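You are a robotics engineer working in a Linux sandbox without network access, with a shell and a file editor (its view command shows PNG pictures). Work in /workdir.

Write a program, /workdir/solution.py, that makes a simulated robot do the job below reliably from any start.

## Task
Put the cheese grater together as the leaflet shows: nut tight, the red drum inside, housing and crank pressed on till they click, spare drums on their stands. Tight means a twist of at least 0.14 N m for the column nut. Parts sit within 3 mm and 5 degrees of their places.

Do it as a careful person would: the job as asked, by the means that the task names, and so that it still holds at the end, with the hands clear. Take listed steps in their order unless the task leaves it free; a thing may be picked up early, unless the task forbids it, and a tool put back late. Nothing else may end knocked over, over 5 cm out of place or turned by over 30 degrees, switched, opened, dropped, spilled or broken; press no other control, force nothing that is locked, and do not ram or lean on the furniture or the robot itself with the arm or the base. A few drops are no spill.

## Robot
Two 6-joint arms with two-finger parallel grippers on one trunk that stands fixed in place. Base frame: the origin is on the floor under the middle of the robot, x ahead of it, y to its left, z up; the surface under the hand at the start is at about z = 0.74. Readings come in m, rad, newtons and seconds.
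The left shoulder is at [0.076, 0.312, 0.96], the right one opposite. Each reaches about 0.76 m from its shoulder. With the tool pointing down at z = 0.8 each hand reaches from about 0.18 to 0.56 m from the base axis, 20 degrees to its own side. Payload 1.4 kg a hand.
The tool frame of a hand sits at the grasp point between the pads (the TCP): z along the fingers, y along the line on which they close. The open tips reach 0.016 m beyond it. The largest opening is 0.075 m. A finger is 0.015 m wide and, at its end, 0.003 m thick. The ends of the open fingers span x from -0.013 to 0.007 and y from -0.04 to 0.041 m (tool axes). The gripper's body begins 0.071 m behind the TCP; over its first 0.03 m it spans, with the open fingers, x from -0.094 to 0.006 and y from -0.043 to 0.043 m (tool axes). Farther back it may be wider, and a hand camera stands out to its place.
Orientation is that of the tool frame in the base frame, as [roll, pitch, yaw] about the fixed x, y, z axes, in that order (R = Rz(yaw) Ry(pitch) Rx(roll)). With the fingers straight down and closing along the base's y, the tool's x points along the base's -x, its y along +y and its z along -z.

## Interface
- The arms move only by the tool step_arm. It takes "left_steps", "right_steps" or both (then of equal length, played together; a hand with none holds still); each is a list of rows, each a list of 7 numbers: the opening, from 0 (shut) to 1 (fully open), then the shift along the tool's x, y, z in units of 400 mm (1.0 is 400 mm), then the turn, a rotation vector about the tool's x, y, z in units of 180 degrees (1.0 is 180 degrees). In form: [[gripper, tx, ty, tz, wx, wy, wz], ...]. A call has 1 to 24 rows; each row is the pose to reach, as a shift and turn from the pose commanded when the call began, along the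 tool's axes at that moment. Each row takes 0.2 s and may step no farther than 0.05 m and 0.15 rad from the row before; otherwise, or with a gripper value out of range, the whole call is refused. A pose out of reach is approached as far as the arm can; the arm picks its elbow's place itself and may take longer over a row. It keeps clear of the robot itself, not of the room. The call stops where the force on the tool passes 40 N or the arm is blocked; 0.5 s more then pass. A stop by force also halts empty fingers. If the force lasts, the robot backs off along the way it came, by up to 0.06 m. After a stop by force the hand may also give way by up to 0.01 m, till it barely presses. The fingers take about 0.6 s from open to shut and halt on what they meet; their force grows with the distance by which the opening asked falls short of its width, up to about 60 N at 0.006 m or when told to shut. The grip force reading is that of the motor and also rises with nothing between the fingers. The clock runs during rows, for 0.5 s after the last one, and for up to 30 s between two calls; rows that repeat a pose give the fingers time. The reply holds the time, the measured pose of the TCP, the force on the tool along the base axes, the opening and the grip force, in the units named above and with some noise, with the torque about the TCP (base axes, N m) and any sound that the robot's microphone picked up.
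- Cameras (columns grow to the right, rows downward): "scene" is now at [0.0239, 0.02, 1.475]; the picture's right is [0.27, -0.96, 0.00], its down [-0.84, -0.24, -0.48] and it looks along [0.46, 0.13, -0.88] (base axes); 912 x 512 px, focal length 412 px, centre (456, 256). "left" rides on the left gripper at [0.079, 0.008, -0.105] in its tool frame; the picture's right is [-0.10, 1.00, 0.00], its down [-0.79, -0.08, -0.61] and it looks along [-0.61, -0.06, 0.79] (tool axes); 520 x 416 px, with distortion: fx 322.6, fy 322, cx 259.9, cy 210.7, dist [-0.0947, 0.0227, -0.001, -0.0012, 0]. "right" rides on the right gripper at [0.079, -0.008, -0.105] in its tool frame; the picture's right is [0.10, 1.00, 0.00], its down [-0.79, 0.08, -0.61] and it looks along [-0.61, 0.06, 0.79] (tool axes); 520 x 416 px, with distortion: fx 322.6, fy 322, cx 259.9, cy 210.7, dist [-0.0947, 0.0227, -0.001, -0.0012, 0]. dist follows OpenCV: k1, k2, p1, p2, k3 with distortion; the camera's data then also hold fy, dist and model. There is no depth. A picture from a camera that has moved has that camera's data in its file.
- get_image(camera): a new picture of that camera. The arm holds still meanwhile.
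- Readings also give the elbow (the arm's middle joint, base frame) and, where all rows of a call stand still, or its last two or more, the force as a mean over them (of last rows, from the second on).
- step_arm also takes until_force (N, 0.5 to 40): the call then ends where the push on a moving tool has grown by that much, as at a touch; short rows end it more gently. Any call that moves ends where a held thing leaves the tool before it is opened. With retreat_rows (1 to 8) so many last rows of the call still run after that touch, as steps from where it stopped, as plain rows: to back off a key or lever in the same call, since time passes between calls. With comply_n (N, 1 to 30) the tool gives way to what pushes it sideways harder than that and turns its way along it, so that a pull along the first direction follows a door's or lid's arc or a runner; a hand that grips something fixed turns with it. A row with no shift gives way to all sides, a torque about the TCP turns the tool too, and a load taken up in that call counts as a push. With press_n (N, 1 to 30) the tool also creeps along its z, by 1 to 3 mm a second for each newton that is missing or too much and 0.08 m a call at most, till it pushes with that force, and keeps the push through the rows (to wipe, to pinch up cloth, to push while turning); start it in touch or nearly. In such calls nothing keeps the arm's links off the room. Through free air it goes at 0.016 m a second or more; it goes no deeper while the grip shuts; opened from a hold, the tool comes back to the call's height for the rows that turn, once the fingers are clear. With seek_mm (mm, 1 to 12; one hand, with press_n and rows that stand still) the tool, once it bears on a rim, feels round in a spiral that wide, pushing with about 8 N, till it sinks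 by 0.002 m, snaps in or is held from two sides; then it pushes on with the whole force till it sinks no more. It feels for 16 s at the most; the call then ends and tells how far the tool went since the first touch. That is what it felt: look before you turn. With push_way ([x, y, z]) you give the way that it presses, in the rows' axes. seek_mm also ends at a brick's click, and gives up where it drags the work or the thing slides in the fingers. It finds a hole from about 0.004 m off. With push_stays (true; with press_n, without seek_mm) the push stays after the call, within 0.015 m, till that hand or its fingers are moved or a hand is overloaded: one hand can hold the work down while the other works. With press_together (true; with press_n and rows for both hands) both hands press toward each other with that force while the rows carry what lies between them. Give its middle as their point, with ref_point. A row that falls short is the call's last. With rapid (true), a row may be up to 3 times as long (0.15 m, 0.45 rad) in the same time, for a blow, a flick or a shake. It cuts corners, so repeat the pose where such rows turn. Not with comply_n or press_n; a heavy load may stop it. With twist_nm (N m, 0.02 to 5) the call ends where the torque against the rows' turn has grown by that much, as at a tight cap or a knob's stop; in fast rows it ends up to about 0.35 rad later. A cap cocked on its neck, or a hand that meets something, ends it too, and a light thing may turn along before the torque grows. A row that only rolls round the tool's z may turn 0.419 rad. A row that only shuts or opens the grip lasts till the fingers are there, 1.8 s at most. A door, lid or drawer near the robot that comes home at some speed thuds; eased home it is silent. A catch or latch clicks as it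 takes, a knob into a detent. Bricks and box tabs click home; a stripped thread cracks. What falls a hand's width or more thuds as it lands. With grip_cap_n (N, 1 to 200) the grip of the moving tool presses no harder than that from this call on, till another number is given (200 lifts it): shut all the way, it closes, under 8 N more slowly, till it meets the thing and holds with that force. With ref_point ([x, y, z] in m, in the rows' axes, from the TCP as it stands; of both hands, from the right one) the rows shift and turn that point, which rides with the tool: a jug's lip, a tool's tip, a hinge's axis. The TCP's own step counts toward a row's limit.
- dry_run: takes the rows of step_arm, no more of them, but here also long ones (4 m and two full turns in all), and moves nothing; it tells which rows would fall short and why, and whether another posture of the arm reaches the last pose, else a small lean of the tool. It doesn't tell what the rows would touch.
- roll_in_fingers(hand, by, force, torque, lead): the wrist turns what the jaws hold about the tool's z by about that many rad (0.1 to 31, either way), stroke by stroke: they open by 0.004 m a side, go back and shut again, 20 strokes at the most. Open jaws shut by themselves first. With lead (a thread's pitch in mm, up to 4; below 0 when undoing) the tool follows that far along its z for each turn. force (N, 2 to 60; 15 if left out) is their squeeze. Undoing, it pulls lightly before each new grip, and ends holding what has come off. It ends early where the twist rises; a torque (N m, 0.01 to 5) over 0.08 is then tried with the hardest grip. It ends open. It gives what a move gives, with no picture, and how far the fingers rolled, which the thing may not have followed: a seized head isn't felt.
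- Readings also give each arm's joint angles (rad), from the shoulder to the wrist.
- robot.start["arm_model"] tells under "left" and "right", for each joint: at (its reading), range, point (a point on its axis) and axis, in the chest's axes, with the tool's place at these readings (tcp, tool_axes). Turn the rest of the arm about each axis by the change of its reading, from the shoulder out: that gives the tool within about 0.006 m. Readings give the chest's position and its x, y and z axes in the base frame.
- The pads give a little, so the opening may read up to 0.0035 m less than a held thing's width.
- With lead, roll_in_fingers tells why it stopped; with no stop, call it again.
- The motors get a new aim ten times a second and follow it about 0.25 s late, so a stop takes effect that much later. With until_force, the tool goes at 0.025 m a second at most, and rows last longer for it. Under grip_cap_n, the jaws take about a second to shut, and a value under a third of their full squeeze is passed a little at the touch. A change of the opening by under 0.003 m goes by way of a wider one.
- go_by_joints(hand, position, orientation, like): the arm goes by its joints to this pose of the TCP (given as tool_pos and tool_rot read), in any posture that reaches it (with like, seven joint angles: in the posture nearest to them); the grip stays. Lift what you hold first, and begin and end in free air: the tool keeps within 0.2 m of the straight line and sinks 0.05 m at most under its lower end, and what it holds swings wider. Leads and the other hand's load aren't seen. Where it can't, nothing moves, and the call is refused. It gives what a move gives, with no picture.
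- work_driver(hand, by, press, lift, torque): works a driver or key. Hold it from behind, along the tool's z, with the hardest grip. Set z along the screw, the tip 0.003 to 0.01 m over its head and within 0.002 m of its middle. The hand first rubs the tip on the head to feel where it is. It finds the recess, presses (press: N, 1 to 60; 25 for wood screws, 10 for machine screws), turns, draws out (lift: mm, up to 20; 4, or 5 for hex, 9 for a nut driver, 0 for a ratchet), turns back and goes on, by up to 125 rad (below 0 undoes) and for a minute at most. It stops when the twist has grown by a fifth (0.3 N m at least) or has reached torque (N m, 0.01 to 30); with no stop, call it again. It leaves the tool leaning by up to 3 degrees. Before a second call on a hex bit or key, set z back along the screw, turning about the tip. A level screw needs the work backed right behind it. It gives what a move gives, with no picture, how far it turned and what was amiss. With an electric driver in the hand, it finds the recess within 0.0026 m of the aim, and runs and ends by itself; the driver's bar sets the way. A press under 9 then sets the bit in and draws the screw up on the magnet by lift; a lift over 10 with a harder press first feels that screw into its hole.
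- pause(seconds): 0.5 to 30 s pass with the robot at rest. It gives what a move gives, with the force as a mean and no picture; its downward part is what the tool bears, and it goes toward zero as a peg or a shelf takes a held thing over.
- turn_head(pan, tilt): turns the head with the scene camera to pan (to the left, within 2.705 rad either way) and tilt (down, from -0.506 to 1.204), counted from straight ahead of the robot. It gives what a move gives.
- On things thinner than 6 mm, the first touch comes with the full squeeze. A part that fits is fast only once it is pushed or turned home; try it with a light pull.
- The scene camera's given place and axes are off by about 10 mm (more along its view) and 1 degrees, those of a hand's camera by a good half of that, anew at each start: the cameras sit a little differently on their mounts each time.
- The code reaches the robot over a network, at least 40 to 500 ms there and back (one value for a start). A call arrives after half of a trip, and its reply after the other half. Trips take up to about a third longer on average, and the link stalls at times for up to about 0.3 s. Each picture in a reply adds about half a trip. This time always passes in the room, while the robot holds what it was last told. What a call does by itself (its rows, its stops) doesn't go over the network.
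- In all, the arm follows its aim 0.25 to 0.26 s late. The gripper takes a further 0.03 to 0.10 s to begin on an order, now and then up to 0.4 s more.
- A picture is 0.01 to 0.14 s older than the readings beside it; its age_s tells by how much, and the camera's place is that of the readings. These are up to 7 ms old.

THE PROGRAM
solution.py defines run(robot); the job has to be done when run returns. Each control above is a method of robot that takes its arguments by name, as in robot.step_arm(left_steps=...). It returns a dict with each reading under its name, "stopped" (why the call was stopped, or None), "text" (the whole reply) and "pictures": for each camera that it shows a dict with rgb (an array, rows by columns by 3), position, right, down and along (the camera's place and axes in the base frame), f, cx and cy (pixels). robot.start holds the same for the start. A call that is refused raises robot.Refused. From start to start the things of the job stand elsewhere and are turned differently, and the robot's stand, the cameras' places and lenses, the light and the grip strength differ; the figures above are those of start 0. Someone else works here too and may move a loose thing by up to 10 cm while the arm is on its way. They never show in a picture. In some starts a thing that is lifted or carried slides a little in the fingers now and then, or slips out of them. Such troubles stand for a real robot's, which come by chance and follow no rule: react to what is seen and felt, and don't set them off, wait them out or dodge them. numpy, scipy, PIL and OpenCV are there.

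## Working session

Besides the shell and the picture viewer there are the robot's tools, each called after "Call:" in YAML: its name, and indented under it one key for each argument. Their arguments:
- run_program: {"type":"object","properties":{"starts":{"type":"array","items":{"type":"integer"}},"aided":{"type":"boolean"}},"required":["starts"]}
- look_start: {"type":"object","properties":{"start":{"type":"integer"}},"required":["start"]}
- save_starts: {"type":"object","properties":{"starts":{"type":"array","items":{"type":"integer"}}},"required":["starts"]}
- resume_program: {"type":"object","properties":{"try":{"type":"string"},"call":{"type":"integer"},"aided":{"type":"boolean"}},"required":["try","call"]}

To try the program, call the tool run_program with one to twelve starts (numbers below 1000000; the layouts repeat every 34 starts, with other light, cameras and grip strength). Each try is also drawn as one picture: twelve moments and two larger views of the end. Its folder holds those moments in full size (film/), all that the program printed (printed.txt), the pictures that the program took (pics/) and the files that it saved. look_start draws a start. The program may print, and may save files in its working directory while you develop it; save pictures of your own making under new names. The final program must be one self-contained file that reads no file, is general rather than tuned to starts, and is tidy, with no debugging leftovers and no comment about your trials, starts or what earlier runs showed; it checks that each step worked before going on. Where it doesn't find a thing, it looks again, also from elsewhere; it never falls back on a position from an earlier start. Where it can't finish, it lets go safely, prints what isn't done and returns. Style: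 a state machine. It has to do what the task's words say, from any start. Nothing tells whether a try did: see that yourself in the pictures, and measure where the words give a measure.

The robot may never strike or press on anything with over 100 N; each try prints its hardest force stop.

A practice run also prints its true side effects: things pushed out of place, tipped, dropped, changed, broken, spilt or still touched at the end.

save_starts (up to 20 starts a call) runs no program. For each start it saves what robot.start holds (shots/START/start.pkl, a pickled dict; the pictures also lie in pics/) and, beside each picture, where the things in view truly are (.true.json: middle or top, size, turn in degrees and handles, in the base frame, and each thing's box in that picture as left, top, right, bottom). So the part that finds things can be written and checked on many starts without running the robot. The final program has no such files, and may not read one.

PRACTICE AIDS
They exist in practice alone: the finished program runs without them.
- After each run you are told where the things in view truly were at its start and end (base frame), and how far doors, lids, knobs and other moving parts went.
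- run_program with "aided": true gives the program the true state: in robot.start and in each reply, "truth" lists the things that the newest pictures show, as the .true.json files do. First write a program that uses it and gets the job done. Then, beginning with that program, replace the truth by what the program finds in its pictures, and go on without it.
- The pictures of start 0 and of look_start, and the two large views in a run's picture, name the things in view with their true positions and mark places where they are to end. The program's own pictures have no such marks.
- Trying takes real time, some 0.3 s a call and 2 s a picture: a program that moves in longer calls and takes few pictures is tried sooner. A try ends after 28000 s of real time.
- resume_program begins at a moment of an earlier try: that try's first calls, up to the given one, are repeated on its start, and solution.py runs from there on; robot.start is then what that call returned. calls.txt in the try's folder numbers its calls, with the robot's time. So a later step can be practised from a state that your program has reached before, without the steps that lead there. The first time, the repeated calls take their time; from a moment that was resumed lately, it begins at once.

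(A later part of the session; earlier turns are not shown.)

View /workdir/v/a.png

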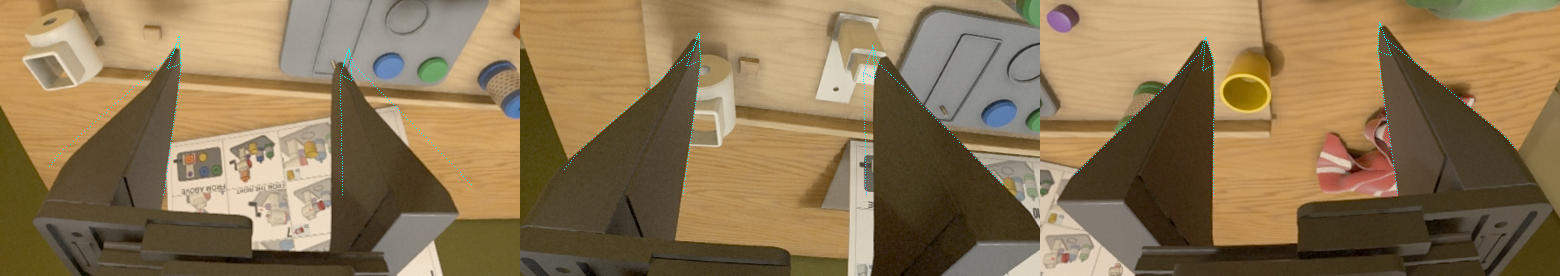

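```bash
cd /workdir; ls; ls src dev runs; cat src/a_math.py
```

```text
dev
pics
runs
shots
solution.py
src
start0
v
dev:
geo.py
k0.py
mont.py
sfm.py
t1.py
t2.py
t3.py
t4.py
t5.py
t6.py
t7.py
t8.py
t9.py
tab.py
x0.py
x1.py

runs:
002_start1
004_start4
005_start4
006_start4
007_start4

src:
a_math.py
b_shape.py
c_view.py
import numpy as np
import cv2
from scipy.spatial import cKDTree
from scipy.spatial.transform import Rotation

DEG = np.pi / 180
MM = 1e-3
EX, EY, EZ = np.eye(3)
HANDS = ("left", "right")


# ----------------------------------------------------------------------------
# Rigid motions
# ----------------------------------------------------------------------------

def unit(v):
    v = np.asarray(v, float)
    return v / (np.linalg.norm(v, axis=-1, keepdims=True) + 1e-12)


def norm(v):
    return float(np.linalg.norm(v))


def rot(w):
    return cv2.Rodrigues(np.asarray(w, float))[0]


def rotvec(R):
    return Rotation.from_matrix(R[:3, :3]).as_rotvec()


def pose(p=(0, 0, 0), R=None):
    T = np.eye(4)
    T[:3, 3] = p
    if R is not None:
        T[:3, :3] = R
    return T


def inv(T):
    return pose(-T[:3, :3].T @ T[:3, 3], T[:3, :3].T)


def apply(T, pts):
    return np.asarray(pts, float) @ T[:3, :3].T + T[:3, 3]


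def shifted(T, d):
    return pose(T[:3, 3] + d, T[:3, :3])


def turned(T, w, about):
    R = rot(w)
    return pose(about + R @ (T[:3, 3] - about), R @ T[:3, :3])


def gap(A, B):
    """Shift and turn, in the common frame, that lead from pose A to pose B."""
    return np.r_[B[:3, 3] - A[:3, 3], rotvec(B[:3, :3] @ A[:3, :3].T)]


def nudged(T, d):
    return pose(T[:3, 3] + d[:3], rot(d[3:]) @ T[:3, :3])


def wrap(a):
    return (a + np.pi) % (2 * np.pi) - np.pi


def frame_z(z, x_hint=None):
    """A rotation whose third column is z and whose first is near x_hint."""
    z = unit(z)
    if x_hint is None:
        x_hint = EX if abs(z[0]) < 0.9 else EY
    y = unit(np.cross(z, x_hint))
    return np.column_stack([np.cross(y, z), y, z])


# ----------------------------------------------------------------------------
# Arm kinematics
# ----------------------------------------------------------------------------

class Chain:
    """Forward and closed-form inverse kinematics of one arm, from its arm_model."""

    USED = [0, 1, 3, 4, 5, 6]

    def __init__(self, model, chest):
        back = pose(chest)
        points, axes = [], []
        for i in self.USED:
            a, p = unit(model["axis"][i]), np.array(model["point"][i])
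            points.append(apply(back, p))
            axes.append(np.round(back[:3, :3] @ a))
            back = back @ turned(np.eye(4), -a * model["at"][i], p)
        self.points, self.axes = np.array(points), np.array(axes)
        self.home = back @ pose(model["tcp"], np.array(model["tool_axes"]).T)
        self.home[:3, :3] = np.round(self.home[:3, :3])
        self.low, self.high = np.array(model["range"])[self.USED].T
        p = self.points
        wrist = np.array([p[5][0], p[0][1], p[5][2]])
        self.wrist_in_tool = apply(inv(self.home), wrist)
        self.upper, self.fore = norm(p[2] - p[1]), norm(p[3] - p[2])
        self.crook = np.arctan2(p[3][0] - p[2][0], p[3][2] - p[2][2])
        self.neck = wrist[2] - p[3][2]
        self.sign = self.axes[0][2]

    def links(self, q):
        T, out = np.eye(4), []
        for a, p, angle in zip(self.axes, self.points, q):
            R = rot(a * angle)
            T = T @ pose(p - R @ p, R)
            out.append(T)
        return out

    def forward(self, q):
        return self.links(q)[-1] @ self.home

    def jacobian(self, q):
        """Shift of the TCP and turn of the tool, in the base frame, per joint angle."""
        links = self.links(q)
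        tcp = (links[-1] @ self.home)[:3, 3]
        axes = np.array([T[:3, :3] @ a for T, a in zip(links, self.axes)])
        points = np.array([apply(T, p) for T, p in zip(links, self.points)])
        return np.vstack([np.cross(axes, tcp - points).T, axes.T])

    def inverse(self, T):
        """Joint angles for a stack of tool poses, and the room (rad) left to the nearest limit."""
        T = np.asarray(T).reshape(-1, 4, 4)
        p = self.points
        w = T[:, :3, :3] @ self.wrist_in_tool + T[:, :3, 3]
        yaw = np.arctan2(w[:, 1] - p[0][1], w[:, 0] - p[0][0])
        c, s = np.cos(yaw), np.sin(yaw)
        x, z = T[:, :3, 0], T[:, :3, 2]
        z_out, z_side = c * z[:, 0] + s * z[:, 1], c * z[:, 1] - s * z[:, 0]
        pitch = np.arctan2(z_out, z[:, 2]) % (2 * np.pi)
        out = np.hypot(w[:, 0] - p[0][0], w[:, 1] - p[0][1]) - (p[1][0] - p[0][0]) - self.neck * np.sin(pitch)
        up = w[:, 2] - p[1][2] - self.neck * np.cos(pitch)
        cos_bend = (out ** 2 + up ** 2 - self.upper ** 2 - self.fore ** 2) / (2 * self.upper * self.fore)
        bend = np.arccos(np.clip(cos_bend, -1, 1))
        lean = np.arctan2(out, up) - np.arctan2(self.fore * np.sin(bend), self.upper + self.fore * np.cos(bend))
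        x_unrolled = np.column_stack([c * np.cos(pitch), s * np.cos(pitch), -np.sin(pitch)])
        roll = np.arctan2((np.cross(x_unrolled, x) * z).sum(1), (x_unrolled * x).sum(1))
        elbow = bend - self.crook
        q = np.column_stack([self.sign * yaw, lean, elbow, wrap(pitch - lean - elbow),
                             np.arccos(np.clip(self.sign * z_side, -1, 1)), self.sign * roll])
        room = np.minimum(q - self.low, self.high - q).min(1)
        stretch = np.where(cos_bend < 1, bend, -np.sqrt(2 * np.abs(cos_bend - 1)))
        return q, np.minimum(room, 0.5 * (stretch - 0.2))
```

```bash
cd /workdir; cat src/b_shape.py src/c_view.py
```

```text
# ----------------------------------------------------------------------------
# Meshes and the edges that they show
# ----------------------------------------------------------------------------

def lathe(profile, at=(0, 0, 0), R=None, sides=32):
    """Rings of a turned surface; profile rows are (radius, height) in mm, solid on their left."""
    a = (np.arange(sides) + 0.5) * 2 * np.pi / sides
    rings = [np.column_stack([r * np.cos(a), r * np.sin(a), np.full(sides, z)]) for r, z in profile]
    return apply(pose(at, R), np.array(rings)) * MM, "sharp" if sides <= 8 else "round"


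def loft(profile, at=(0, 0, 0), R=None):
    """Rings of a surface with rounded corners; rows are (half x, half y, corner radius, height)."""
    a = np.concatenate([(k + np.linspace(0, 1, 5)) * np.pi / 2 for k in range(4)])
    sx, sy = np.repeat([1, -1, -1, 1], 5), np.repeat([1, 1, -1, -1], 5)
    rings = [np.column_stack([sx * (hx - r) + r * np.cos(a), sy * (hy - r) + r * np.sin(a), np.full(20, z)])
             for hx, hy, r, z in profile]
    return apply(pose(at, R), np.array(rings)) * MM, "boxy"


def block(hx, hy, r, z0, z1, at=(0, 0, 0), R=None):
    return loft([(0, 0, 0, z0), (hx, hy, r, z0), (hx, hy, r, z1), (0, 0, 0, z1)], at, R)


class Mesh:
    """Triangles of a thing, and points along every edge of it that can show in a picture."""

    def __init__(self, surfaces, spacing=1.5 * MM, clear=False):
        self.clear, self.spacing = clear, spacing
        vertices, triangles, edges = [], [], []
        for rings, kind in surfaces:
            n_rings, n = rings.shape[:2]
            index = sum(map(len, vertices)) + np.arange(n_rings * n).reshape(n_rings, n)
            vertices.append(rings.reshape(-1, 3))
            after, index_after = np.roll(rings, -1, 1), np.roll(index, -1, 1)
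            normal = unit(np.cross(after[1:] - rings[:-1], rings[1:] - after[:-1]) / MM ** 2)
            triangles.append(np.stack([index[:-1], index_after[:-1], index_after[1:]], -1).reshape(-1, 3))
            triangles.append(np.stack([index[:-1], index_after[1:], index[1:]], -1).reshape(-1, 3))
            closed = np.allclose(rings[0], rings[-1])
            for i in range(n_rings - 1):
                for k in range(n):
                    here = normal[i, k]
                    if i or closed:
                        below = normal[i - 1, k]
                        edges.append((index[i, k], index_after[i, k], here, below, here, below))
                    flanks = (np.zeros(3), np.zeros(3))
                    if kind == "sharp":
                        flanks = (here, normal[i, k - 1])
                    elif kind == "boxy" and k % 5 == 2 and norm(rings[i, k + 2] - rings[i, k - 2]) < 8 * MM:
                        flanks = (normal[i, k + 2], normal[i, k - 3])
                    if here @ normal[i, k - 1] < 0.9999:
                        edges.append((index[i, k], index[i + 1, k], here, normal[i, k - 1], *flanks))
        self.vertices = v = np.vstack(vertices)
        t = np.vstack(triangles)
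        self.triangles = t[np.linalg.norm(np.cross(v[t[:, 1]] - v[t[:, 0]], v[t[:, 2]] - v[t[:, 0]]), axis=1) > 1e-8]
        self.middle = (v.min(0) + v.max(0)) / 2
        self.radius = np.linalg.norm(v - self.middle, axis=1).max()
        a, b = np.array([e[:2] for e in edges]).T
        length = np.linalg.norm(v[b] - v[a], axis=1)
        run = np.cumsum(length)
        along = np.arange(spacing / 2, run[-1], spacing)
        e = np.searchsorted(run, along)
        self.ends, self.share = (a[e], b[e]), (1 - (run[e] - along) / length[e])[:, None]
        self.points = v[a[e]] + (v[b[e]] - v[a[e]]) * self.share
        self.tangents = unit(v[b[e]] - v[a[e]])
        self.flanks = np.array([edge[2:] for edge in edges], np.float32)[e]
        self.rank = (np.arange(len(e)) * 0.6180339887) % 1

    def outline(self, eye, spacing):
        """Edge points that face an eye (own axes), and which of them lie on a silhouette."""
        i = np.flatnonzero(self.rank < self.spacing / spacing)
        facing = np.einsum("nkj,nj->nk", self.flanks[i], unit(eye - self.points[i]))
        rim = facing[:, 0] * facing[:, 1] < 0
        keep = rim | (facing[:, 2:].min(1) > 0.05)
        return i[keep], rim[keep]

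    def hides(self, T, pts, slack=0.8 * MM):
        """Which points (camera axes) lie behind this mesh, placed at T in the camera's axes."""
        hidden = np.zeros(len(pts), bool)
        middle, rays = apply(T, self.middle), unit(pts)
        far = np.linalg.norm(pts, axis=1)
        near = np.flatnonzero((middle @ middle - (rays @ middle) ** 2 < self.radius ** 2)
                              & (far > norm(middle) - self.radius))
        if self.clear or not len(near):
            return hidden
        a, b, c = apply(T, self.vertices)[self.triangles.T]
        bc = np.cross(b, c)
        det = (a * bc).sum(1)
        front = det < -1e-12
        a, b, c, det = a[front], b[front], c[front], det[front, None]
        probe = (pts[near] - slack * rays[near]).T.astype(np.float32)
        u, v, w = ((m / det).astype(np.float32) @ probe for m in (bc[front], np.cross(c, a), np.cross(a, b)))
        hidden[near] = ((u >= 0) & (v >= 0) & (w >= 0) & (u + v + w > 1)).any(0)
        return hidden


# ----------------------------------------------------------------------------
# Pictures
# ----------------------------------------------------------------------------

def sample(image, uv):
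    uv = np.asarray(uv, np.float32)
    flat = uv if uv.ndim == 3 else uv[None]
    out = cv2.remap(image, flat[..., 0], flat[..., 1], cv2.INTER_LINEAR, borderMode=cv2.BORDER_REPLICATE)
    return out if uv.ndim == 3 else out[0]


class View:
    """A picture with its lens, and its brightness and colour on a log scale."""

    def __init__(self, picture):
        self.rgb = np.asarray(picture["rgb"])
        self.size = np.array(self.rgb.shape[1::-1])
        self.focal = np.array([picture["f"], picture.get("fy", picture["f"])], float)
        self.centre = np.array([picture["cx"], picture["cy"]], float) - 0.5
        self.dist = np.array(picture.get("dist", np.zeros(5)), float)
        axes = np.column_stack([picture["right"], picture["down"], picture["along"]])
        self.told = pose(picture["position"], Rotation.from_matrix(axes).as_matrix())
        self.T = self.told
        self.maps = {}
        self.blind = np.zeros(self.rgb.shape[:2], bool)
        smooth = cv2.GaussianBlur(self.rgb.astype(np.float32), (0, 0), 0.6)
        r, g, b = np.log(smooth + 8).transpose(2, 0, 1)
        self.tone = np.dstack([0.35 * r + 0.45 * g + 0.2 * b, r - g, g - b])
        local = cv2.GaussianBlur(smooth, (0, 0), 3) + 16
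        self.gain = 1 / np.linalg.norm(local, axis=2)
        hue = local * self.gain[..., None]
        slopes = (cv2.Scharr(smooth, cv2.CV_32F, *order, scale=1 / 32) for order in ((1, 0), (0, 1)))
        self.du, self.dv = (4 * d - 3 * hue * (d * hue).sum(2, keepdims=True) for d in slopes)

    def project(self, pts):
        """Pixels of points given in the camera's axes."""
        pts = np.asarray(pts)
        xy = np.clip(pts[..., :2] / np.maximum(pts[..., 2:], 1e-3), -3, 3)
        x, y = xy[..., 0], xy[..., 1]
        k1, k2, p1, p2, k3 = self.dist
        rr = x * x + y * y
        gain = 1 + rr * (k1 + rr * (k2 + rr * k3))
        return np.stack([x * gain + 2 * p1 * x * y + p2 * (rr + 2 * x * x),
                         y * gain + 2 * p2 * x * y + p1 * (rr + 2 * y * y)], -1) * self.focal + self.centre

    def rays(self, uv):
        """Directions, in the camera's axes and with z = 1, in which pixels look."""
        uv = np.asarray(uv, float)
        xy = (uv - self.centre) / self.focal
        one = np.ones(xy.shape[:-1] + (1,))
        for _ in range(5):
            xy = xy + (uv - self.project(np.concatenate([xy, one], -1))) / self.focal
        return np.concatenate([xy, one], -1)

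    def pixel(self, pts):
        return self.project(apply(inv(self.T), pts))

    def on_plane(self, uv, z):
        d = self.rays(uv) @ self.T[:3, :3].T
        return self.T[:3, 3] + d * ((z - self.T[2, 3]) / d[..., 2:])

    def shows(self, uv, border=4):
        return ((uv > border) & (uv < self.size - 1 - border)).all(-1)

    def edges_across(self, uv, normal, reach, count=4):
        """Offsets (pixels) and strengths of the clearest edges along short lines across a contour."""
        steps = np.arange(-reach - 3, reach + 3.1, 0.5)
        line = uv[:, None] + steps[None, :, None] * normal[:, None]
        tangent = normal[:, None, ::-1] * [1, -1]
        slope = sum(sample(self.du, line + s * tangent) * normal[:, None, :1]
                    + sample(self.dv, line + s * tangent) * normal[:, None, 1:] for s in (-1.5, 0, 1.5)) / 3
        slope = np.linalg.norm(slope, axis=2)
        slope = (slope[:, :-2] + 2 * slope[:, 1:-1] + slope[:, 2:]) / 4
        before, here, after = slope[:, 4:-6], slope[:, 5:-5], slope[:, 6:-4]
        sharp = here - 0.8 * np.minimum(slope[:, :-10], slope[:, 10:])
        sharp = sharp * sample(self.gain, line[:, 6:-6])
        sharp = np.where((here >= before) & (here > after), np.maximum(sharp, 0), 0)
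        best = np.argsort(-sharp, axis=1)[:, :count]
        before, here, after, sharp = (np.take_along_axis(m, best, 1) for m in (before, here, after, sharp))
        fine = 0.25 * (after - before) / np.maximum(2 * here - before - after, 1e-9)
        return steps[6:-6][best] + np.clip(fine, -0.25, 0.25), sharp ** 2 / (sharp ** 2 + 0.025 ** 2)

    def edge_maps(self, spread):
        """For eight directions, how clear an edge lies within a few pixels of each place."""
        if spread not in self.maps:
            uu, uv, vv = ((a * b).sum(2) for a, b in ((self.du, self.du), (self.du, self.dv), (self.dv, self.dv)))
            uu, uv, vv = (cv2.GaussianBlur(m, (0, 0), 0.6) for m in (uu, uv, vv))
            slope = np.sqrt(np.hypot(uu - vv, 2 * uv))
            sharp = (slope - 0.8 * cv2.erode(slope, np.ones((5, 5), np.uint8))) * self.gain
            strength = sharp ** 2 / (sharp ** 2 + 0.035 ** 2)
            angle = 0.5 * np.arctan2(2 * uv, uu - vv)
            disc = cv2.getStructuringElement(cv2.MORPH_ELLIPSE, (2 * spread + 1,) * 2)
            maps = []
            for k in range(8):
                agree = np.cos(angle - np.float32(k * np.pi / 8)) ** 2
                agree = agree * agree
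                m = cv2.GaussianBlur(cv2.dilate(strength * agree * agree * agree, disc), (0, 0), 0.4 + 0.4 * spread)
                maps.append(m - 0.5 * cv2.blur(m, (12 + 6 * spread + 1,) * 2))
            self.maps[spread] = np.array(maps, np.float32)
        return self.maps[spread]

    def match(self, uv, normal, shifts, spread=2, weight=None):
        """How well a contour lies on the picture's edges at each of some shifts."""
        way = np.round(np.arctan2(normal[:, 1], normal[:, 0]) * 8 / np.pi).astype(int) % 8
        at = np.round(uv).astype(np.int32)[None] + np.asarray(shifts, np.int32)[:, None]
        u, v = np.clip(at[..., 0], 0, self.size[0] - 1), np.clip(at[..., 1], 0, self.size[1] - 1)
        found = self.edge_maps(spread)[way, v, u]
        found[(u != at[..., 0]) | (v != at[..., 1]) | self.blind[v, u]] = 0.15
        return np.average(found, axis=1, weights=weight)


def square(reach, step):
    line = np.arange(-(reach // step), reach // step + 1) * step
    return np.stack(np.meshgrid(line, line), -1).reshape(-1, 2)


def rivals(uv, normal, pitch):
    """Offsets across a contour of the model edges beside each of its points, and their presence."""
    far, i = cKDTree(uv).query(uv, min(12, len(uv)), distance_upper_bound=9)
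    found = np.isfinite(far)
    i = np.where(found, i, 0)
    d = uv[i] - uv[:, None]
    across = (d * normal[:, None]).sum(2)
    along = np.abs(d[..., 0] * normal[:, None, 1] - d[..., 1] * normal[:, None, 0])
    parallel = (normal[i] * normal[:, None]).sum(2) ** 2 > 0.8
    return across, found & parallel & (along < 0.9 * pitch) & (np.abs(across) > 0.3 + 0.1 * along)


def pull(offsets, strengths, beside, sigma):
    """How far the picture's edges draw each contour point, and how surely."""
    across, present = beside
    own = np.exp(-0.5 * (offsets / sigma) ** 2)
    nearest = np.where(present[:, None], (offsets[..., None] - across[:, None]) ** 2, 1e4).min(2)
    mine = 1 / (1 + np.exp(np.clip((offsets ** 2 - nearest) / sigma ** 2, -30, 30)))
    w = strengths * own * mine
    total = w.sum(1)
    return (w * offsets).sum(1) / (total + 1e-9), total / ((strengths * own).sum(1) + 0.25)
```

```bash
cd /workdir; cat dev/x1.py; cat dev/geo.py
```

```text
import pickle, time
np.set_printoptions(precision=4,suppress=True,linewidth=200)
DOWN=np.diag([-1.,1,-1])
MOUNT={'left':pose([0.079,0.0078,-0.104],rot([-0.497,-0.5477,1.6017])),'right':pose([0.079,-0.0078,-0.1045],rot([-0.5335,-0.4845,1.415]))}
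class B:
    def __init__(s,robot):
        s.r=robot; s.last=robot.start; s.log=[]
        s.ch={h:Chain(robot.start['arm_model'][h],robot.start['chest position']) for h in HANDS}
        s.cmd={h:pose(s.pose(h)[:3,3],DOWN) for h in HANDS}; s.g={'left':1.,'right':1.}
    def pose(s,h): return pose(s.last[h+'_tool_pos'],Rotation.from_euler('xyz',s.last[h+'_tool_rot']).as_matrix())
    def play(s,h,Ts,**kw):
        for i in range(0,len(Ts),20):
            rows=[]
            for T in Ts[i:i+20]:
                D=inv(s.cmd[h])@T; rows.append([s.g[h],*map(float,D[:3,3]/0.4),*map(float,rotvec(D)/np.pi)])
            s.last=s.r.step_arm(**{h+'_steps':rows},**kw); s.cmd[h]=T
            if s.last['stopped']: print('STOP',s.last['stopped'])
        s.log.append(('move',h,s.cmd[h],{k:v for k,v in s.last.items() if k not in('truth',)}))
    def jpath(s,h,A,Bt):
        c=s.ch[h]; q0=c.inverse(A)[0][0]; q1=c.inverse(Bt)[0][0]
        for n in range(1,80):
            Ts=[c.forward(q0+(q1-q0)*k/n) for k in range(n+1)]
            g=np.array([gap(a,b) for a,b in zip(Ts,Ts[1:])])
            if np.linalg.norm(g[:,:3],axis=1).max()<0.04 and np.linalg.norm(g[:,3:],axis=1).max()<0.14: return Ts[1:]
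    def line(s,h,T,step=0.03,**kw):
        d=gap(s.cmd[h],T); n=int(max(1,np.ceil(norm(d[:3])/step),np.ceil(norm(d[3:])/0.12)))
        s.play(h,[nudged(s.cmd[h],d*k/n) for k in range(1,n+1)],**kw)
    def move(s,h,T): s.play(h,s.jpath(h,s.cmd[h],T)+[T])
    def pic(s,c,tag=''):
        r=s.r.get_image(camera=c)
        s.log.append(('pic',c,tag,r['pictures'][c],r.get('truth'),{k:v for k,v in s.last.items() if k not in('truth','text')},dict(s.cmd)))
        return r
    def save(s): pickle.dump(s.log,open('log.pkl','wb'))
BODY=np.array([[0,y,0.016] for y in(-.045,.045)]+[[x,y,z] for x in(-0.09,0.1) for y in(-.05,.05) for z in(-0.08,-0.2)])
def safe(T,zmin=0.868,xmax=0.6):
    p=apply(T,BODY); return p[:,2].min()>zmin and p[:,0].max()<xmax
def views(b,h,tgt,n,rng,dist=(0.12,0.2),pix=(260,120),tag='',tilt=55,zmin=0.868):
    cands=[]
    for _ in range(6000):
        az=rng.uniform(-np.pi,np.pi)
        R=rot(np.array([np.cos(az),np.sin(az),0])*rng.uniform(0,tilt)*DEG)@rot(EZ*rng.uniform(-np.pi,np.pi))@DOWN
        d=rng.uniform(*dist)
        pc=unit([(pix[0]-260)/322,(pix[1]-210)/322,1])*d
        T=pose(np.array(tgt)-R@apply(MOUNT[h],pc),R)
        if safe(T,zmin) and b.ch[h].inverse(T)[1][0]>0.1: cands.append((T,unit((T@MOUNT[h])[:3,3]-tgt),d))
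    got=[]
    for k in range(n):
        sc=[min([norm(c[1]-g) for g in got]+[1])-3*c[2] for c in cands]
        for i in np.argsort(sc)[::-1][:40]:
            P=b.jpath(h,b.cmd[h],cands[i][0])
            if all(safe(T,zmin-0.003) for T in P):
                b.move(h,cands[i][0]); b.pic(h,tag); got.append(cands[i][1]); break
    print(tag,len(cands),len(got))
# parametric models for measuring
YX=rot(EY*np.pi/2)   # local z -> +x
P0={
'base':dict(hx=130,hy=80,r=20,h=12,c=1.5,gx=-96,gy=45,bx=-26,by=45,sr=22,sh=10,sc=3,cx=-24,cy=-35,ci=25.5,co=29,ch=3,cc=1.5,rx=55,ry=6,rhx=23,rhy=62,rw=3,rh=4,rc=1,tx=55,ty=47,tr=3,th=32),
'column':dict(hx=22,hy=61,h=6,hy0=41,hr=3.7,py=-41,px=17,pw=15,ph=66,pr=4,tx=13,ty=11,th=86,tc=2),
'housing':dict(R=30.5,Ri=27.5,L=37,zc=52.5,wall=4,hr=8,hx=25,hy=22,hw=3,h0=-2,top=98,hc=4,sx=17,sy=15,s0=-2),
'drum':dict(R=29,fh=9,r=26,b0=22,b1=61,e=72,c=3,e2=75,nr=7.5,nh=85,sr=5.4,top=99,ri=23.5),
'chute':dict(hx=29,hy=26,r=7,top=55,w=3,l0=9,l1=11,l2=12,ix=22,iy=19,tx=25,ty=22,tw=3),
'pusher':dict(hx=20,hy=17,r=3,h=61,fx=25.5,fy=22.5,fr=4,fh=64,kr=11,top=83,kc=1.5),
'cup':dict(r0=24,r1=28.5,top=52,w=3.5,fl=4),
'nut':dict(r=14,top=18,c=1),
'crank':dict(hr=11,hh=21,a0=15,a1=21,aw=7,L=55,kr=11,k0=15,top=56,sr=5.5,kc=3),
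'board':dict(hx=430,hy=165,h=12,ry=159,rw=6,rh=38,rx=430,kx=286,ky=82.5,kh=8,kz=20),
}
def surf(n,p):
    class O: pass
    o=O(); o.__dict__.update(p); p=o
    if n=='base':
        st=lambda x,y: lathe([(p.sr+.3,p.h),(p.sr,p.h),(p.sr,p.h+p.sh-p.sc),(p.sr-p.sc,p.h+p.sh),(0,p.h+p.sh)],(x,y,0))
        a,b,w=p.rhx,p.rhy,p.rw
        return [loft([(p.hx,p.hy,p.r,0),(p.hx,p.hy,p.r,p.h-p.c),(p.hx-p.c,p.hy-p.c,p.r-p.c,p.h),(0,0,0,p.h)]),st(p.gx,p.gy),st(p.bx,p.by),
          lathe([(p.ci,p.h),(p.co,p.h),(p.co,p.h+p.ch),(p.ci+p.cc,p.h+p.ch),(p.ci,p.h)],(p.cx,p.cy,0)),
          loft([(a,b,1,p.h),(a+w,b+w,3,p.h),(a+w,b+w,3,p.h+p.rh),(a+p.rc,b+p.rc,1,p.h+p.rh),(a,b,1,p.h)],(p.rx,p.ry,0)),
          lathe([(p.tr,p.h),(p.tr,p.th),(0,p.th)],(p.tx,p.ty,0),sides=12)]
    if n=='column':
        return [block(p.hx,p.hy,.3,0,p.h),lathe([(p.hr+.3,p.h),(p.hr,p.h),(p.hr,0)],(0,p.hy0,0),sides=16),
          loft([(p.px+.3,p.pw+.3,p.pr,p.h),(p.px,p.pw,p.pr,p.h),(p.px,p.pw,p.pr,p.ph),(p.tx,p.ty,2,p.ph),(p.tx,p.ty,2,p.th-p.tc),(p.tx-p.tc,p.ty-p.tc,1,p.th),(0,0,0,p.th)],(0,p.py,0))]
    if n=='housing':
        return [lathe([(p.Ri,-p.L),(p.R,-p.L),(p.R,p.L),(p.hr,p.L),(p.hr,p.L-p.wall),(p.Ri,p.L-p.wall),(p.Ri,-p.L)],(0,0,p.zc),YX),
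          loft([(p.hx,p.hy,p.hc,p.zc+20),(p.hx,p.hy,p.hc,p.top),(p.hx-p.hw,p.hy-p.hw,2,p.top),(p.hx-p.hw,p.hy-p.hw,2,p.zc+22)],(p.h0,0,0)),
          loft([(p.sx-3,p.sy-3,2,20),(p.sx-3,p.sy-3,2,0),(p.sx,p.sy,3,0),(p.sx,p.sy,3,p.zc-26)],(p.s0,0,0))]
    if n=='drum':
        return [lathe([(0,p.e),(p.ri,p.e),(p.ri,0),(p.R,0),(p.R,p.fh),(p.r,p.fh),(p.r,p.b0),(p.r,p.b1),(p.r,p.e),(p.r-p.c,p.e2),(p.nr,p.e2),(p.nr,p.nh),(p.sr,p.nh),(p.sr,p.top),(0,p.top)])]
    if n=='chute':
        return [loft([(p.hx-p.w,p.hy-p.w,3,0),(p.hx,p.hy,p.r,0),(p.hx,p.hy,p.r,p.l1),(p.tx,p.ty,4,p.l2),(p.tx,p.ty,4,p.top),(p.tx-p.tw,p.ty-p.tw,2,p.top),(p.ix,p.iy,2,p.l0),(p.hx-p.w,p.hy-p.w,3,p.l0),(p.hx-p.w,p.hy-p.w,3,0)])]
    if n=='pusher':
        return [loft([(0,0,0,0),(p.hx,p.hy,p.r,0),(p.hx,p.hy,p.r,p.h),(p.fx,p.fy,p.fr,p.h),(p.fx,p.fy,p.fr,p.fh),(0,0,0,p.fh)]),
          lathe([(p.kr+.3,p.fh),(p.kr,p.fh),(p.kr,p.top-p.kc),(p.kr-p.kc,p.top),(0,p.top)],sides=24)]
    if n=='cup':
        return [lathe([(0,0),(p.r0,0),(p.r1,p.top),(p.r1-p.w,p.top),(p.r0-p.w,p.fl),(0,p.fl)])]
    if n=='nut':
        return [lathe([(0,0),(p.r,0),(p.r,p.top-p.c),(p.r-p.c,p.top),(0,p.top)])]
    if n=='crank':
        return [lathe([(0,0),(p.hr,0),(p.hr,p.hh),(0,p.hh)],sides=24),block(p.L/2,p.aw,1,p.a0,p.a1,(p.L/2,0,0)),
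          lathe([(0,p.k0),(p.kr,p.k0),(p.kr,p.top-p.kc),(p.kr-p.kc,p.top),(0,p.top)],(p.L,0,0),sides=24)]
    if n=='board':
        return [block(p.hx,p.hy,1,-p.h,0),block(p.rx,p.rw,1,0,p.rh-p.h,(0,p.ry,0)),block(p.kh,p.kh,1,0,p.kz-p.h,(p.kx,p.ky,0))]
```

View /workdir/start0/pics/000_scene.png

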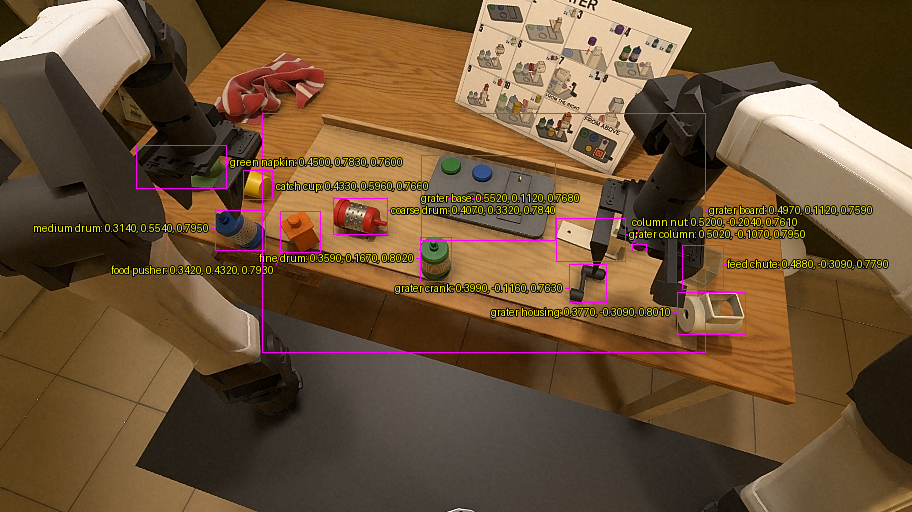

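```bash
cd /workdir; cat dev/tab.py; python3 dev/tab.py | head -50; cat shots/4/pics/*scene*.true.json | head -c 2500
```

```text
import json,glob
N=['grater column','column nut','fine drum','medium drum','grater housing','coarse drum','grater crank','feed chute','food pusher','catch cup']
print(N)
for s in range(36):
    T={}
    for c in ['scene','left','right']:
        for t in json.load(open(f'shots/{s}/pics/000_{c}.true.json'))['things']: T[t['name']]=t
    b=T.get('grater base',{'centre':[0,0]})['centre']
    o='%2d B%d,%d|'%(s,b[0]*100,b[1]*100)
    for n in N:
        t=T.get(n)
        if t is None: o+='-|'; continue
        o+='%d,%d,%d%s|'%(round(t['centre'][0]*100),round(t['centre'][1]*100),t['yaw'],(' T%d'%t['tilt'] if t['tilt']!=(90 if n in('coarse drum','grater crank') else 0) else ''))
    print(o)
['grater column', 'column nut', 'fine drum', 'medium drum', 'grater housing', 'coarse drum', 'grater crank', 'feed chute', 'food pusher', 'catch cup']
 0 B55,11|50,-11,-9|52,-20,131|36,17,40|31,55,171 T14|38,-31,104|41,33,167|40,-12,0|49,-31,-11|34,43,142|43,60,24 T85|
 1 B45,-8|46,-28,-90|34,-6,-116|46,13,78|29,44,165 T93|29,-41,-165|31,13,78|30,-32,0|34,-50,99|37,24,115|48,33,95|
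 2 B0,0|53,-32,136|43,1,-134|60,53,-137|49,48,75|60,-8,-79|41,33,65|40,-12,0|48,-16,-90|49,31,-47|40,23,25|
 3 B45,1|28,-41,-93|30,-1,135|30,38,-46|49,25,16|44,-38,-4|31,23,26|30,-22,0|45,-26,64|26,8,-164|45,43,-72|
 4 B40,11|38,-30,125|28,10,-50|46,31,91|47,49,142|48,-9,88|26,33,0|25,-12,0|33,-20,164|29,48,-80|37,40,26|
 5 B45,1|25,0,15|32,-29,3|51,30,-75|40,29,-21|41,-35,-9|31,23,64|30,-22,0|40,-26,23|28,33,-122|46,50,-1 T85|
 6 B0,0|56,-27,6|26,25,-24|47,39,128|56,49,149|41,-42,36 T73|36,33,36|35,-12,0|55,-13,-89|29,52,51|42,57,-128|
 7 B50,6|51,-13,-90|32,6,33|44,28,-116|57,41,-169|45,-21,81|36,28,0|35,-17,0|44,-34,-31|30,47,-139|48,43,139|
 8 B40,-8|21,-20,1|34,-35,-56|34,20,-87|46,13,-7|43,-49,-164|26,13,78|25,-32,0|22,-51,51|36,13,176|38,32,159|
 9 B0,0|40,-35,0|49,-4,175|41,53,1 T93|41,36,157|63,-37,-14|46,23,83|45,-22,0|55,-39,169|55,26,143|64,23,-12|
10 B45,1|43,-20,104|34,5,161|41,25,11|51,29,-48|47,-36,23|31,23,72|30,-22,0|23,-9,25|29,34,144|39,43,-131|
11 B55,-3|37,-16,87|34,-9,64|42,-1,175|41,43,121 T13|57,-41,165|41,18,130|40,-27,0|43,-45,-18|38,28,58|-|
12 B50,6|48,-34,-108|48,-11,-68|29,10,-25|57,44,80|49,-20,-91|36,28,77|35,-17,0|36,-33,-172|46,27,-164|35,19,178|
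13 B55,1|36,-11,118|41,3,-55|53,19,102|62,36,26|39,-38,-34|41,23,0|40,-22,0|50,-36,103|37,51,94 T86|38,34,45|
14 B45,1|28,-6,-168|33,-34,-62|29,55,-14 T93|24,13,97|43,-33,144|31,23,97|30,-22,0|28,-42,-99|47,40,31|42,22,-105|
15 B45,1|28,-1,-135|46,-38,-23|45,19,-15|38,55,-177 T93|30,-13,87|31,23,145|30,-22,0|30,-44,-120 T12|30,11,27|47,40,85|
16 B40,6|37,-18,-124|21,-26,-51|45,46,173|26,15,19|25,-7,28|26,28,81|25,-17,0|26,-36,130|-|45,32,-162|
17 B50,1|44,-27,179|32,12,-179|45,22,126|55,35,59|53,-23,-151|36,23,7|35,-22,0|48,-39,155|30,37,-54|35,46,148 T18|
18 B55,-3|39,-5,-47|31,15,-100|60,14,-161|57,28,158|51,-39,12|41,18,66|40,-27,0|39,-45,-45|33,7,23|50,42,172|
19 B45,-8|41,-50,154|27,-6,119|49,11,-90|52,25,-114|60,-30,-30 T90|31,13,0|30,-32,0|25,-49,113|39,16,160|42,30,93|
20 B45,-3|43,-23,-104|45,-42,82|51,16,136|52,29,96|26,-37,54|31,18,81|30,-27,0|30,-6,-156|26,38,-52|35,33,-74|
21 B45,-8|46,-28,-90|38,12,133|51,19,-16|27,25,-107|47,-50,105|31,13,11|30,-32,0|29,-54,119 T15|29,-6,-169|46,32,-147|
22 B45,-3|46,-23,-90|27,1,163|30,-7,52|43,25,-81|46,-39,-144|31,18,54|30,-27,0|26,-34,-76|34,36,144|21,24,-78 T20|
23 B40,11|41,-8,-90|24,16,34|20,46,-101|35,38,-118|40,-21,-147|26,33,12|25,-12,0|24,-33,57 T18|24,24,98|42,53,45|
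24 B55,1|38,8,-93|44,2,144|54,21,-173|49,39,-4|56,-19,-172|41,23,82|40,-22,0|35,-32,-112|50,52,5 T86|37,48,52|
25 B50,-3|44,-31,-172|30,-33,-160|31,8,-41|57,34,-47|56,-32,-136|36,18,5|35,-27,0|37,-48,36 T19|36,38,17|50,21,89|
26 B50,-3|51,-23,-90|35,-12,20|45,32,-163|45,22,19|53,-35,-90|36,18,74|35,-27,0|43,-40,-166|32,29,-59|54,36,69|
27 B55,6|56,-13,-90|41,9,129|54,25,-85|58,45,156|48,-26,11|41,28,41|40,-17,0|46,-36,-36|42,16,-31|31,24,53 T20|
28 B50,11|43,-33,166|26,-7,-8|29,46,127|56,50,-143|57,-24,46 T1|36,33,74|35,-12,0|40,-20,137|45,58,-87|34,57,-19|
29 B55,1|56,-18,-90|49,-40,-167|41,5,115|52,48,-65|58,-30,-90|41,23,61|40,-22,0|50,-32,-104|39,43,120|60,28,-96|
30 B45,11|47,-13,-122|24,-23,153|46,31,22|28,45,-83|43,-24,5|31,33,3|30,-12,0|29,-34,-175 T18|42,62,-166 T86|46,48,97|
31 B45,6|46,-13,-90|24,-24,0|32,0,94|32,60,176 T93|50,-28,-173|31,28,54|30,-17,0|30,-35,122|52,55,-151 T86|52,37,31|
32 B55,1|40,2,-16|53,-16,-56|48,25,-93|62,31,125|53,-38,-12|41,23,79|40,-22,0|43,-30,151|42,35,-123|45,44,-36|
33 B45,11|44,-7,73|46,-26,-4|28,22,170|51,43,77|45,-18,11|31,33,4|30,-12,0|29,-34,-167 T16|-|42,40,130|
34 B0,0|50,-11,-9|52,-20,131|36,17,40|31,55,171 T14|38,-31,104|41,33,167|40,-12,0|49,-31,-11|34,43,142|43,60,24 T85|
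35 B45,-8|46,-28,-90|34,-6,-116|46,13,78|29,44,165 T93|29,-41,-165|31,13,78|30,-32,0|34,-50,99|37,24,115|48,33,95|
{"time_s": 0.0, "things": [{"name": "grater column", "centre": [0.381, -0.299, 0.795], "size": [0.044, 0.122, 0.086], "yaw": 125.0, "tilt": 0, "foot_top_z": [0.752, 0.838], "box": [576, 258, 620, 317]}, {"name": "coarse drum", "centre": [0.257, 0.332, 0.784], "size": [0.058, 0.058, 0.099], "yaw": 0.0, "tilt": 90, "foot_top_z": [0.755, 0.813], "box": [295, 311, 346, 337]}, {"name": "fine drum", "centre": [0.46, 0.311, 0.802], "size": [0.058, 0.058, 0.099], "yaw": 91.0, "tilt": 0, "foot_top_z": [0.752, 0.851], "box": [338, 232, 368, 265]}, {"name": "medium drum", "centre": [0.47, 0.49, 0.802], "size": [0.058, 0.058, 0.099], "yaw": 142.0, "tilt": 0, "foot_top_z": [0.752, 0.851], "box": [268, 226, 303, 259]}, {"name": "feed chute", "centre": [0.333, -0.196, 0.779], "size": [0.058, 0.052, 0.055], "yaw": 164.0, "tilt": 0, "foot_top_z": [0.752, 0.807], "box": [542, 288, 570, 322]}, {"name": "food pusher", "centre": [0.286, 0.485, 0.793], "size": [0.051, 0.045, 0.083], "yaw": -80.0, "tilt": 0, "foot_top_z": [0.752, 0.835], "box": [241, 294, 279, 322]}, {"name": "catch cup", "centre": [0.37, 0.398, 0.778], "size": [0.057, 0.057, 0.052], "yaw": 26.0, "tilt": 0, "foot_top_z": [0.752, 0.804], "box": [294, 265, 325, 293]}, {"name": "column nut", "centre": [0.278, 0.103, 0.761], "size": [0.028, 0.028, 0.018], "yaw": -50.0, "tilt": 0, "foot_top_z": [0.752, 0.77], "box": [421, 317, 434, 331]}, {"name": "grater housing", "centre": [0.483, -0.091, 0.801], "size": [0.074, 0.061, 0.098], "yaw": 88.0, "tilt": 0, "foot_top_z": [0.752, 0.85], "box": [495, 225, 528, 259]}, {"name": "grater crank", "centre": [0.249, -0.116, 0.763], "size": [0.077, 0.022, 0.056], "yaw": 0.0, "tilt":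 90, "foot_top_z": [0.752, 0.774], "box": [510, 324, 536, 358]}, {"name": "grater board", "centre": [0.347, 0.112, 0.759], "size": [0.86, 0.33, 0.038], "yaw": -90.0, "tilt": 0, "foot_top_z": [0.74, 0.778], "box": [229, 232, 618, 377]}, {"name": "grater base", "centre": [0.402, 0.112, 0.768], "size": [0.26, 0.16, 0.032], "yaw": -90.0, "tilt": 0, "foot_top_z": [0.752, 0.784], "box": [373, 248, 481, 309]}, {"name": "green napkin", "centre": [0.3, 0.783, 0.76], "corners": [[0.311, 0.679, 0.741], [0.321, 0.91, 0.754], [0.282, 0.927, 0.741], [0.283, 0.662, 0.741]], "top_z": 0.801, "own_corners": [[0.321, 0.768, 0.74], [0.283, 0.662, 0.741], [0.346, 0.743, 0.751], [0.282, 0.927, 0.741]], "lies_open": 0.18, "box": [150, 286, 201, 324]}, {"name": "red striped towel", "centre": [0.555, 0.732, 0.759], "corners": [[
```

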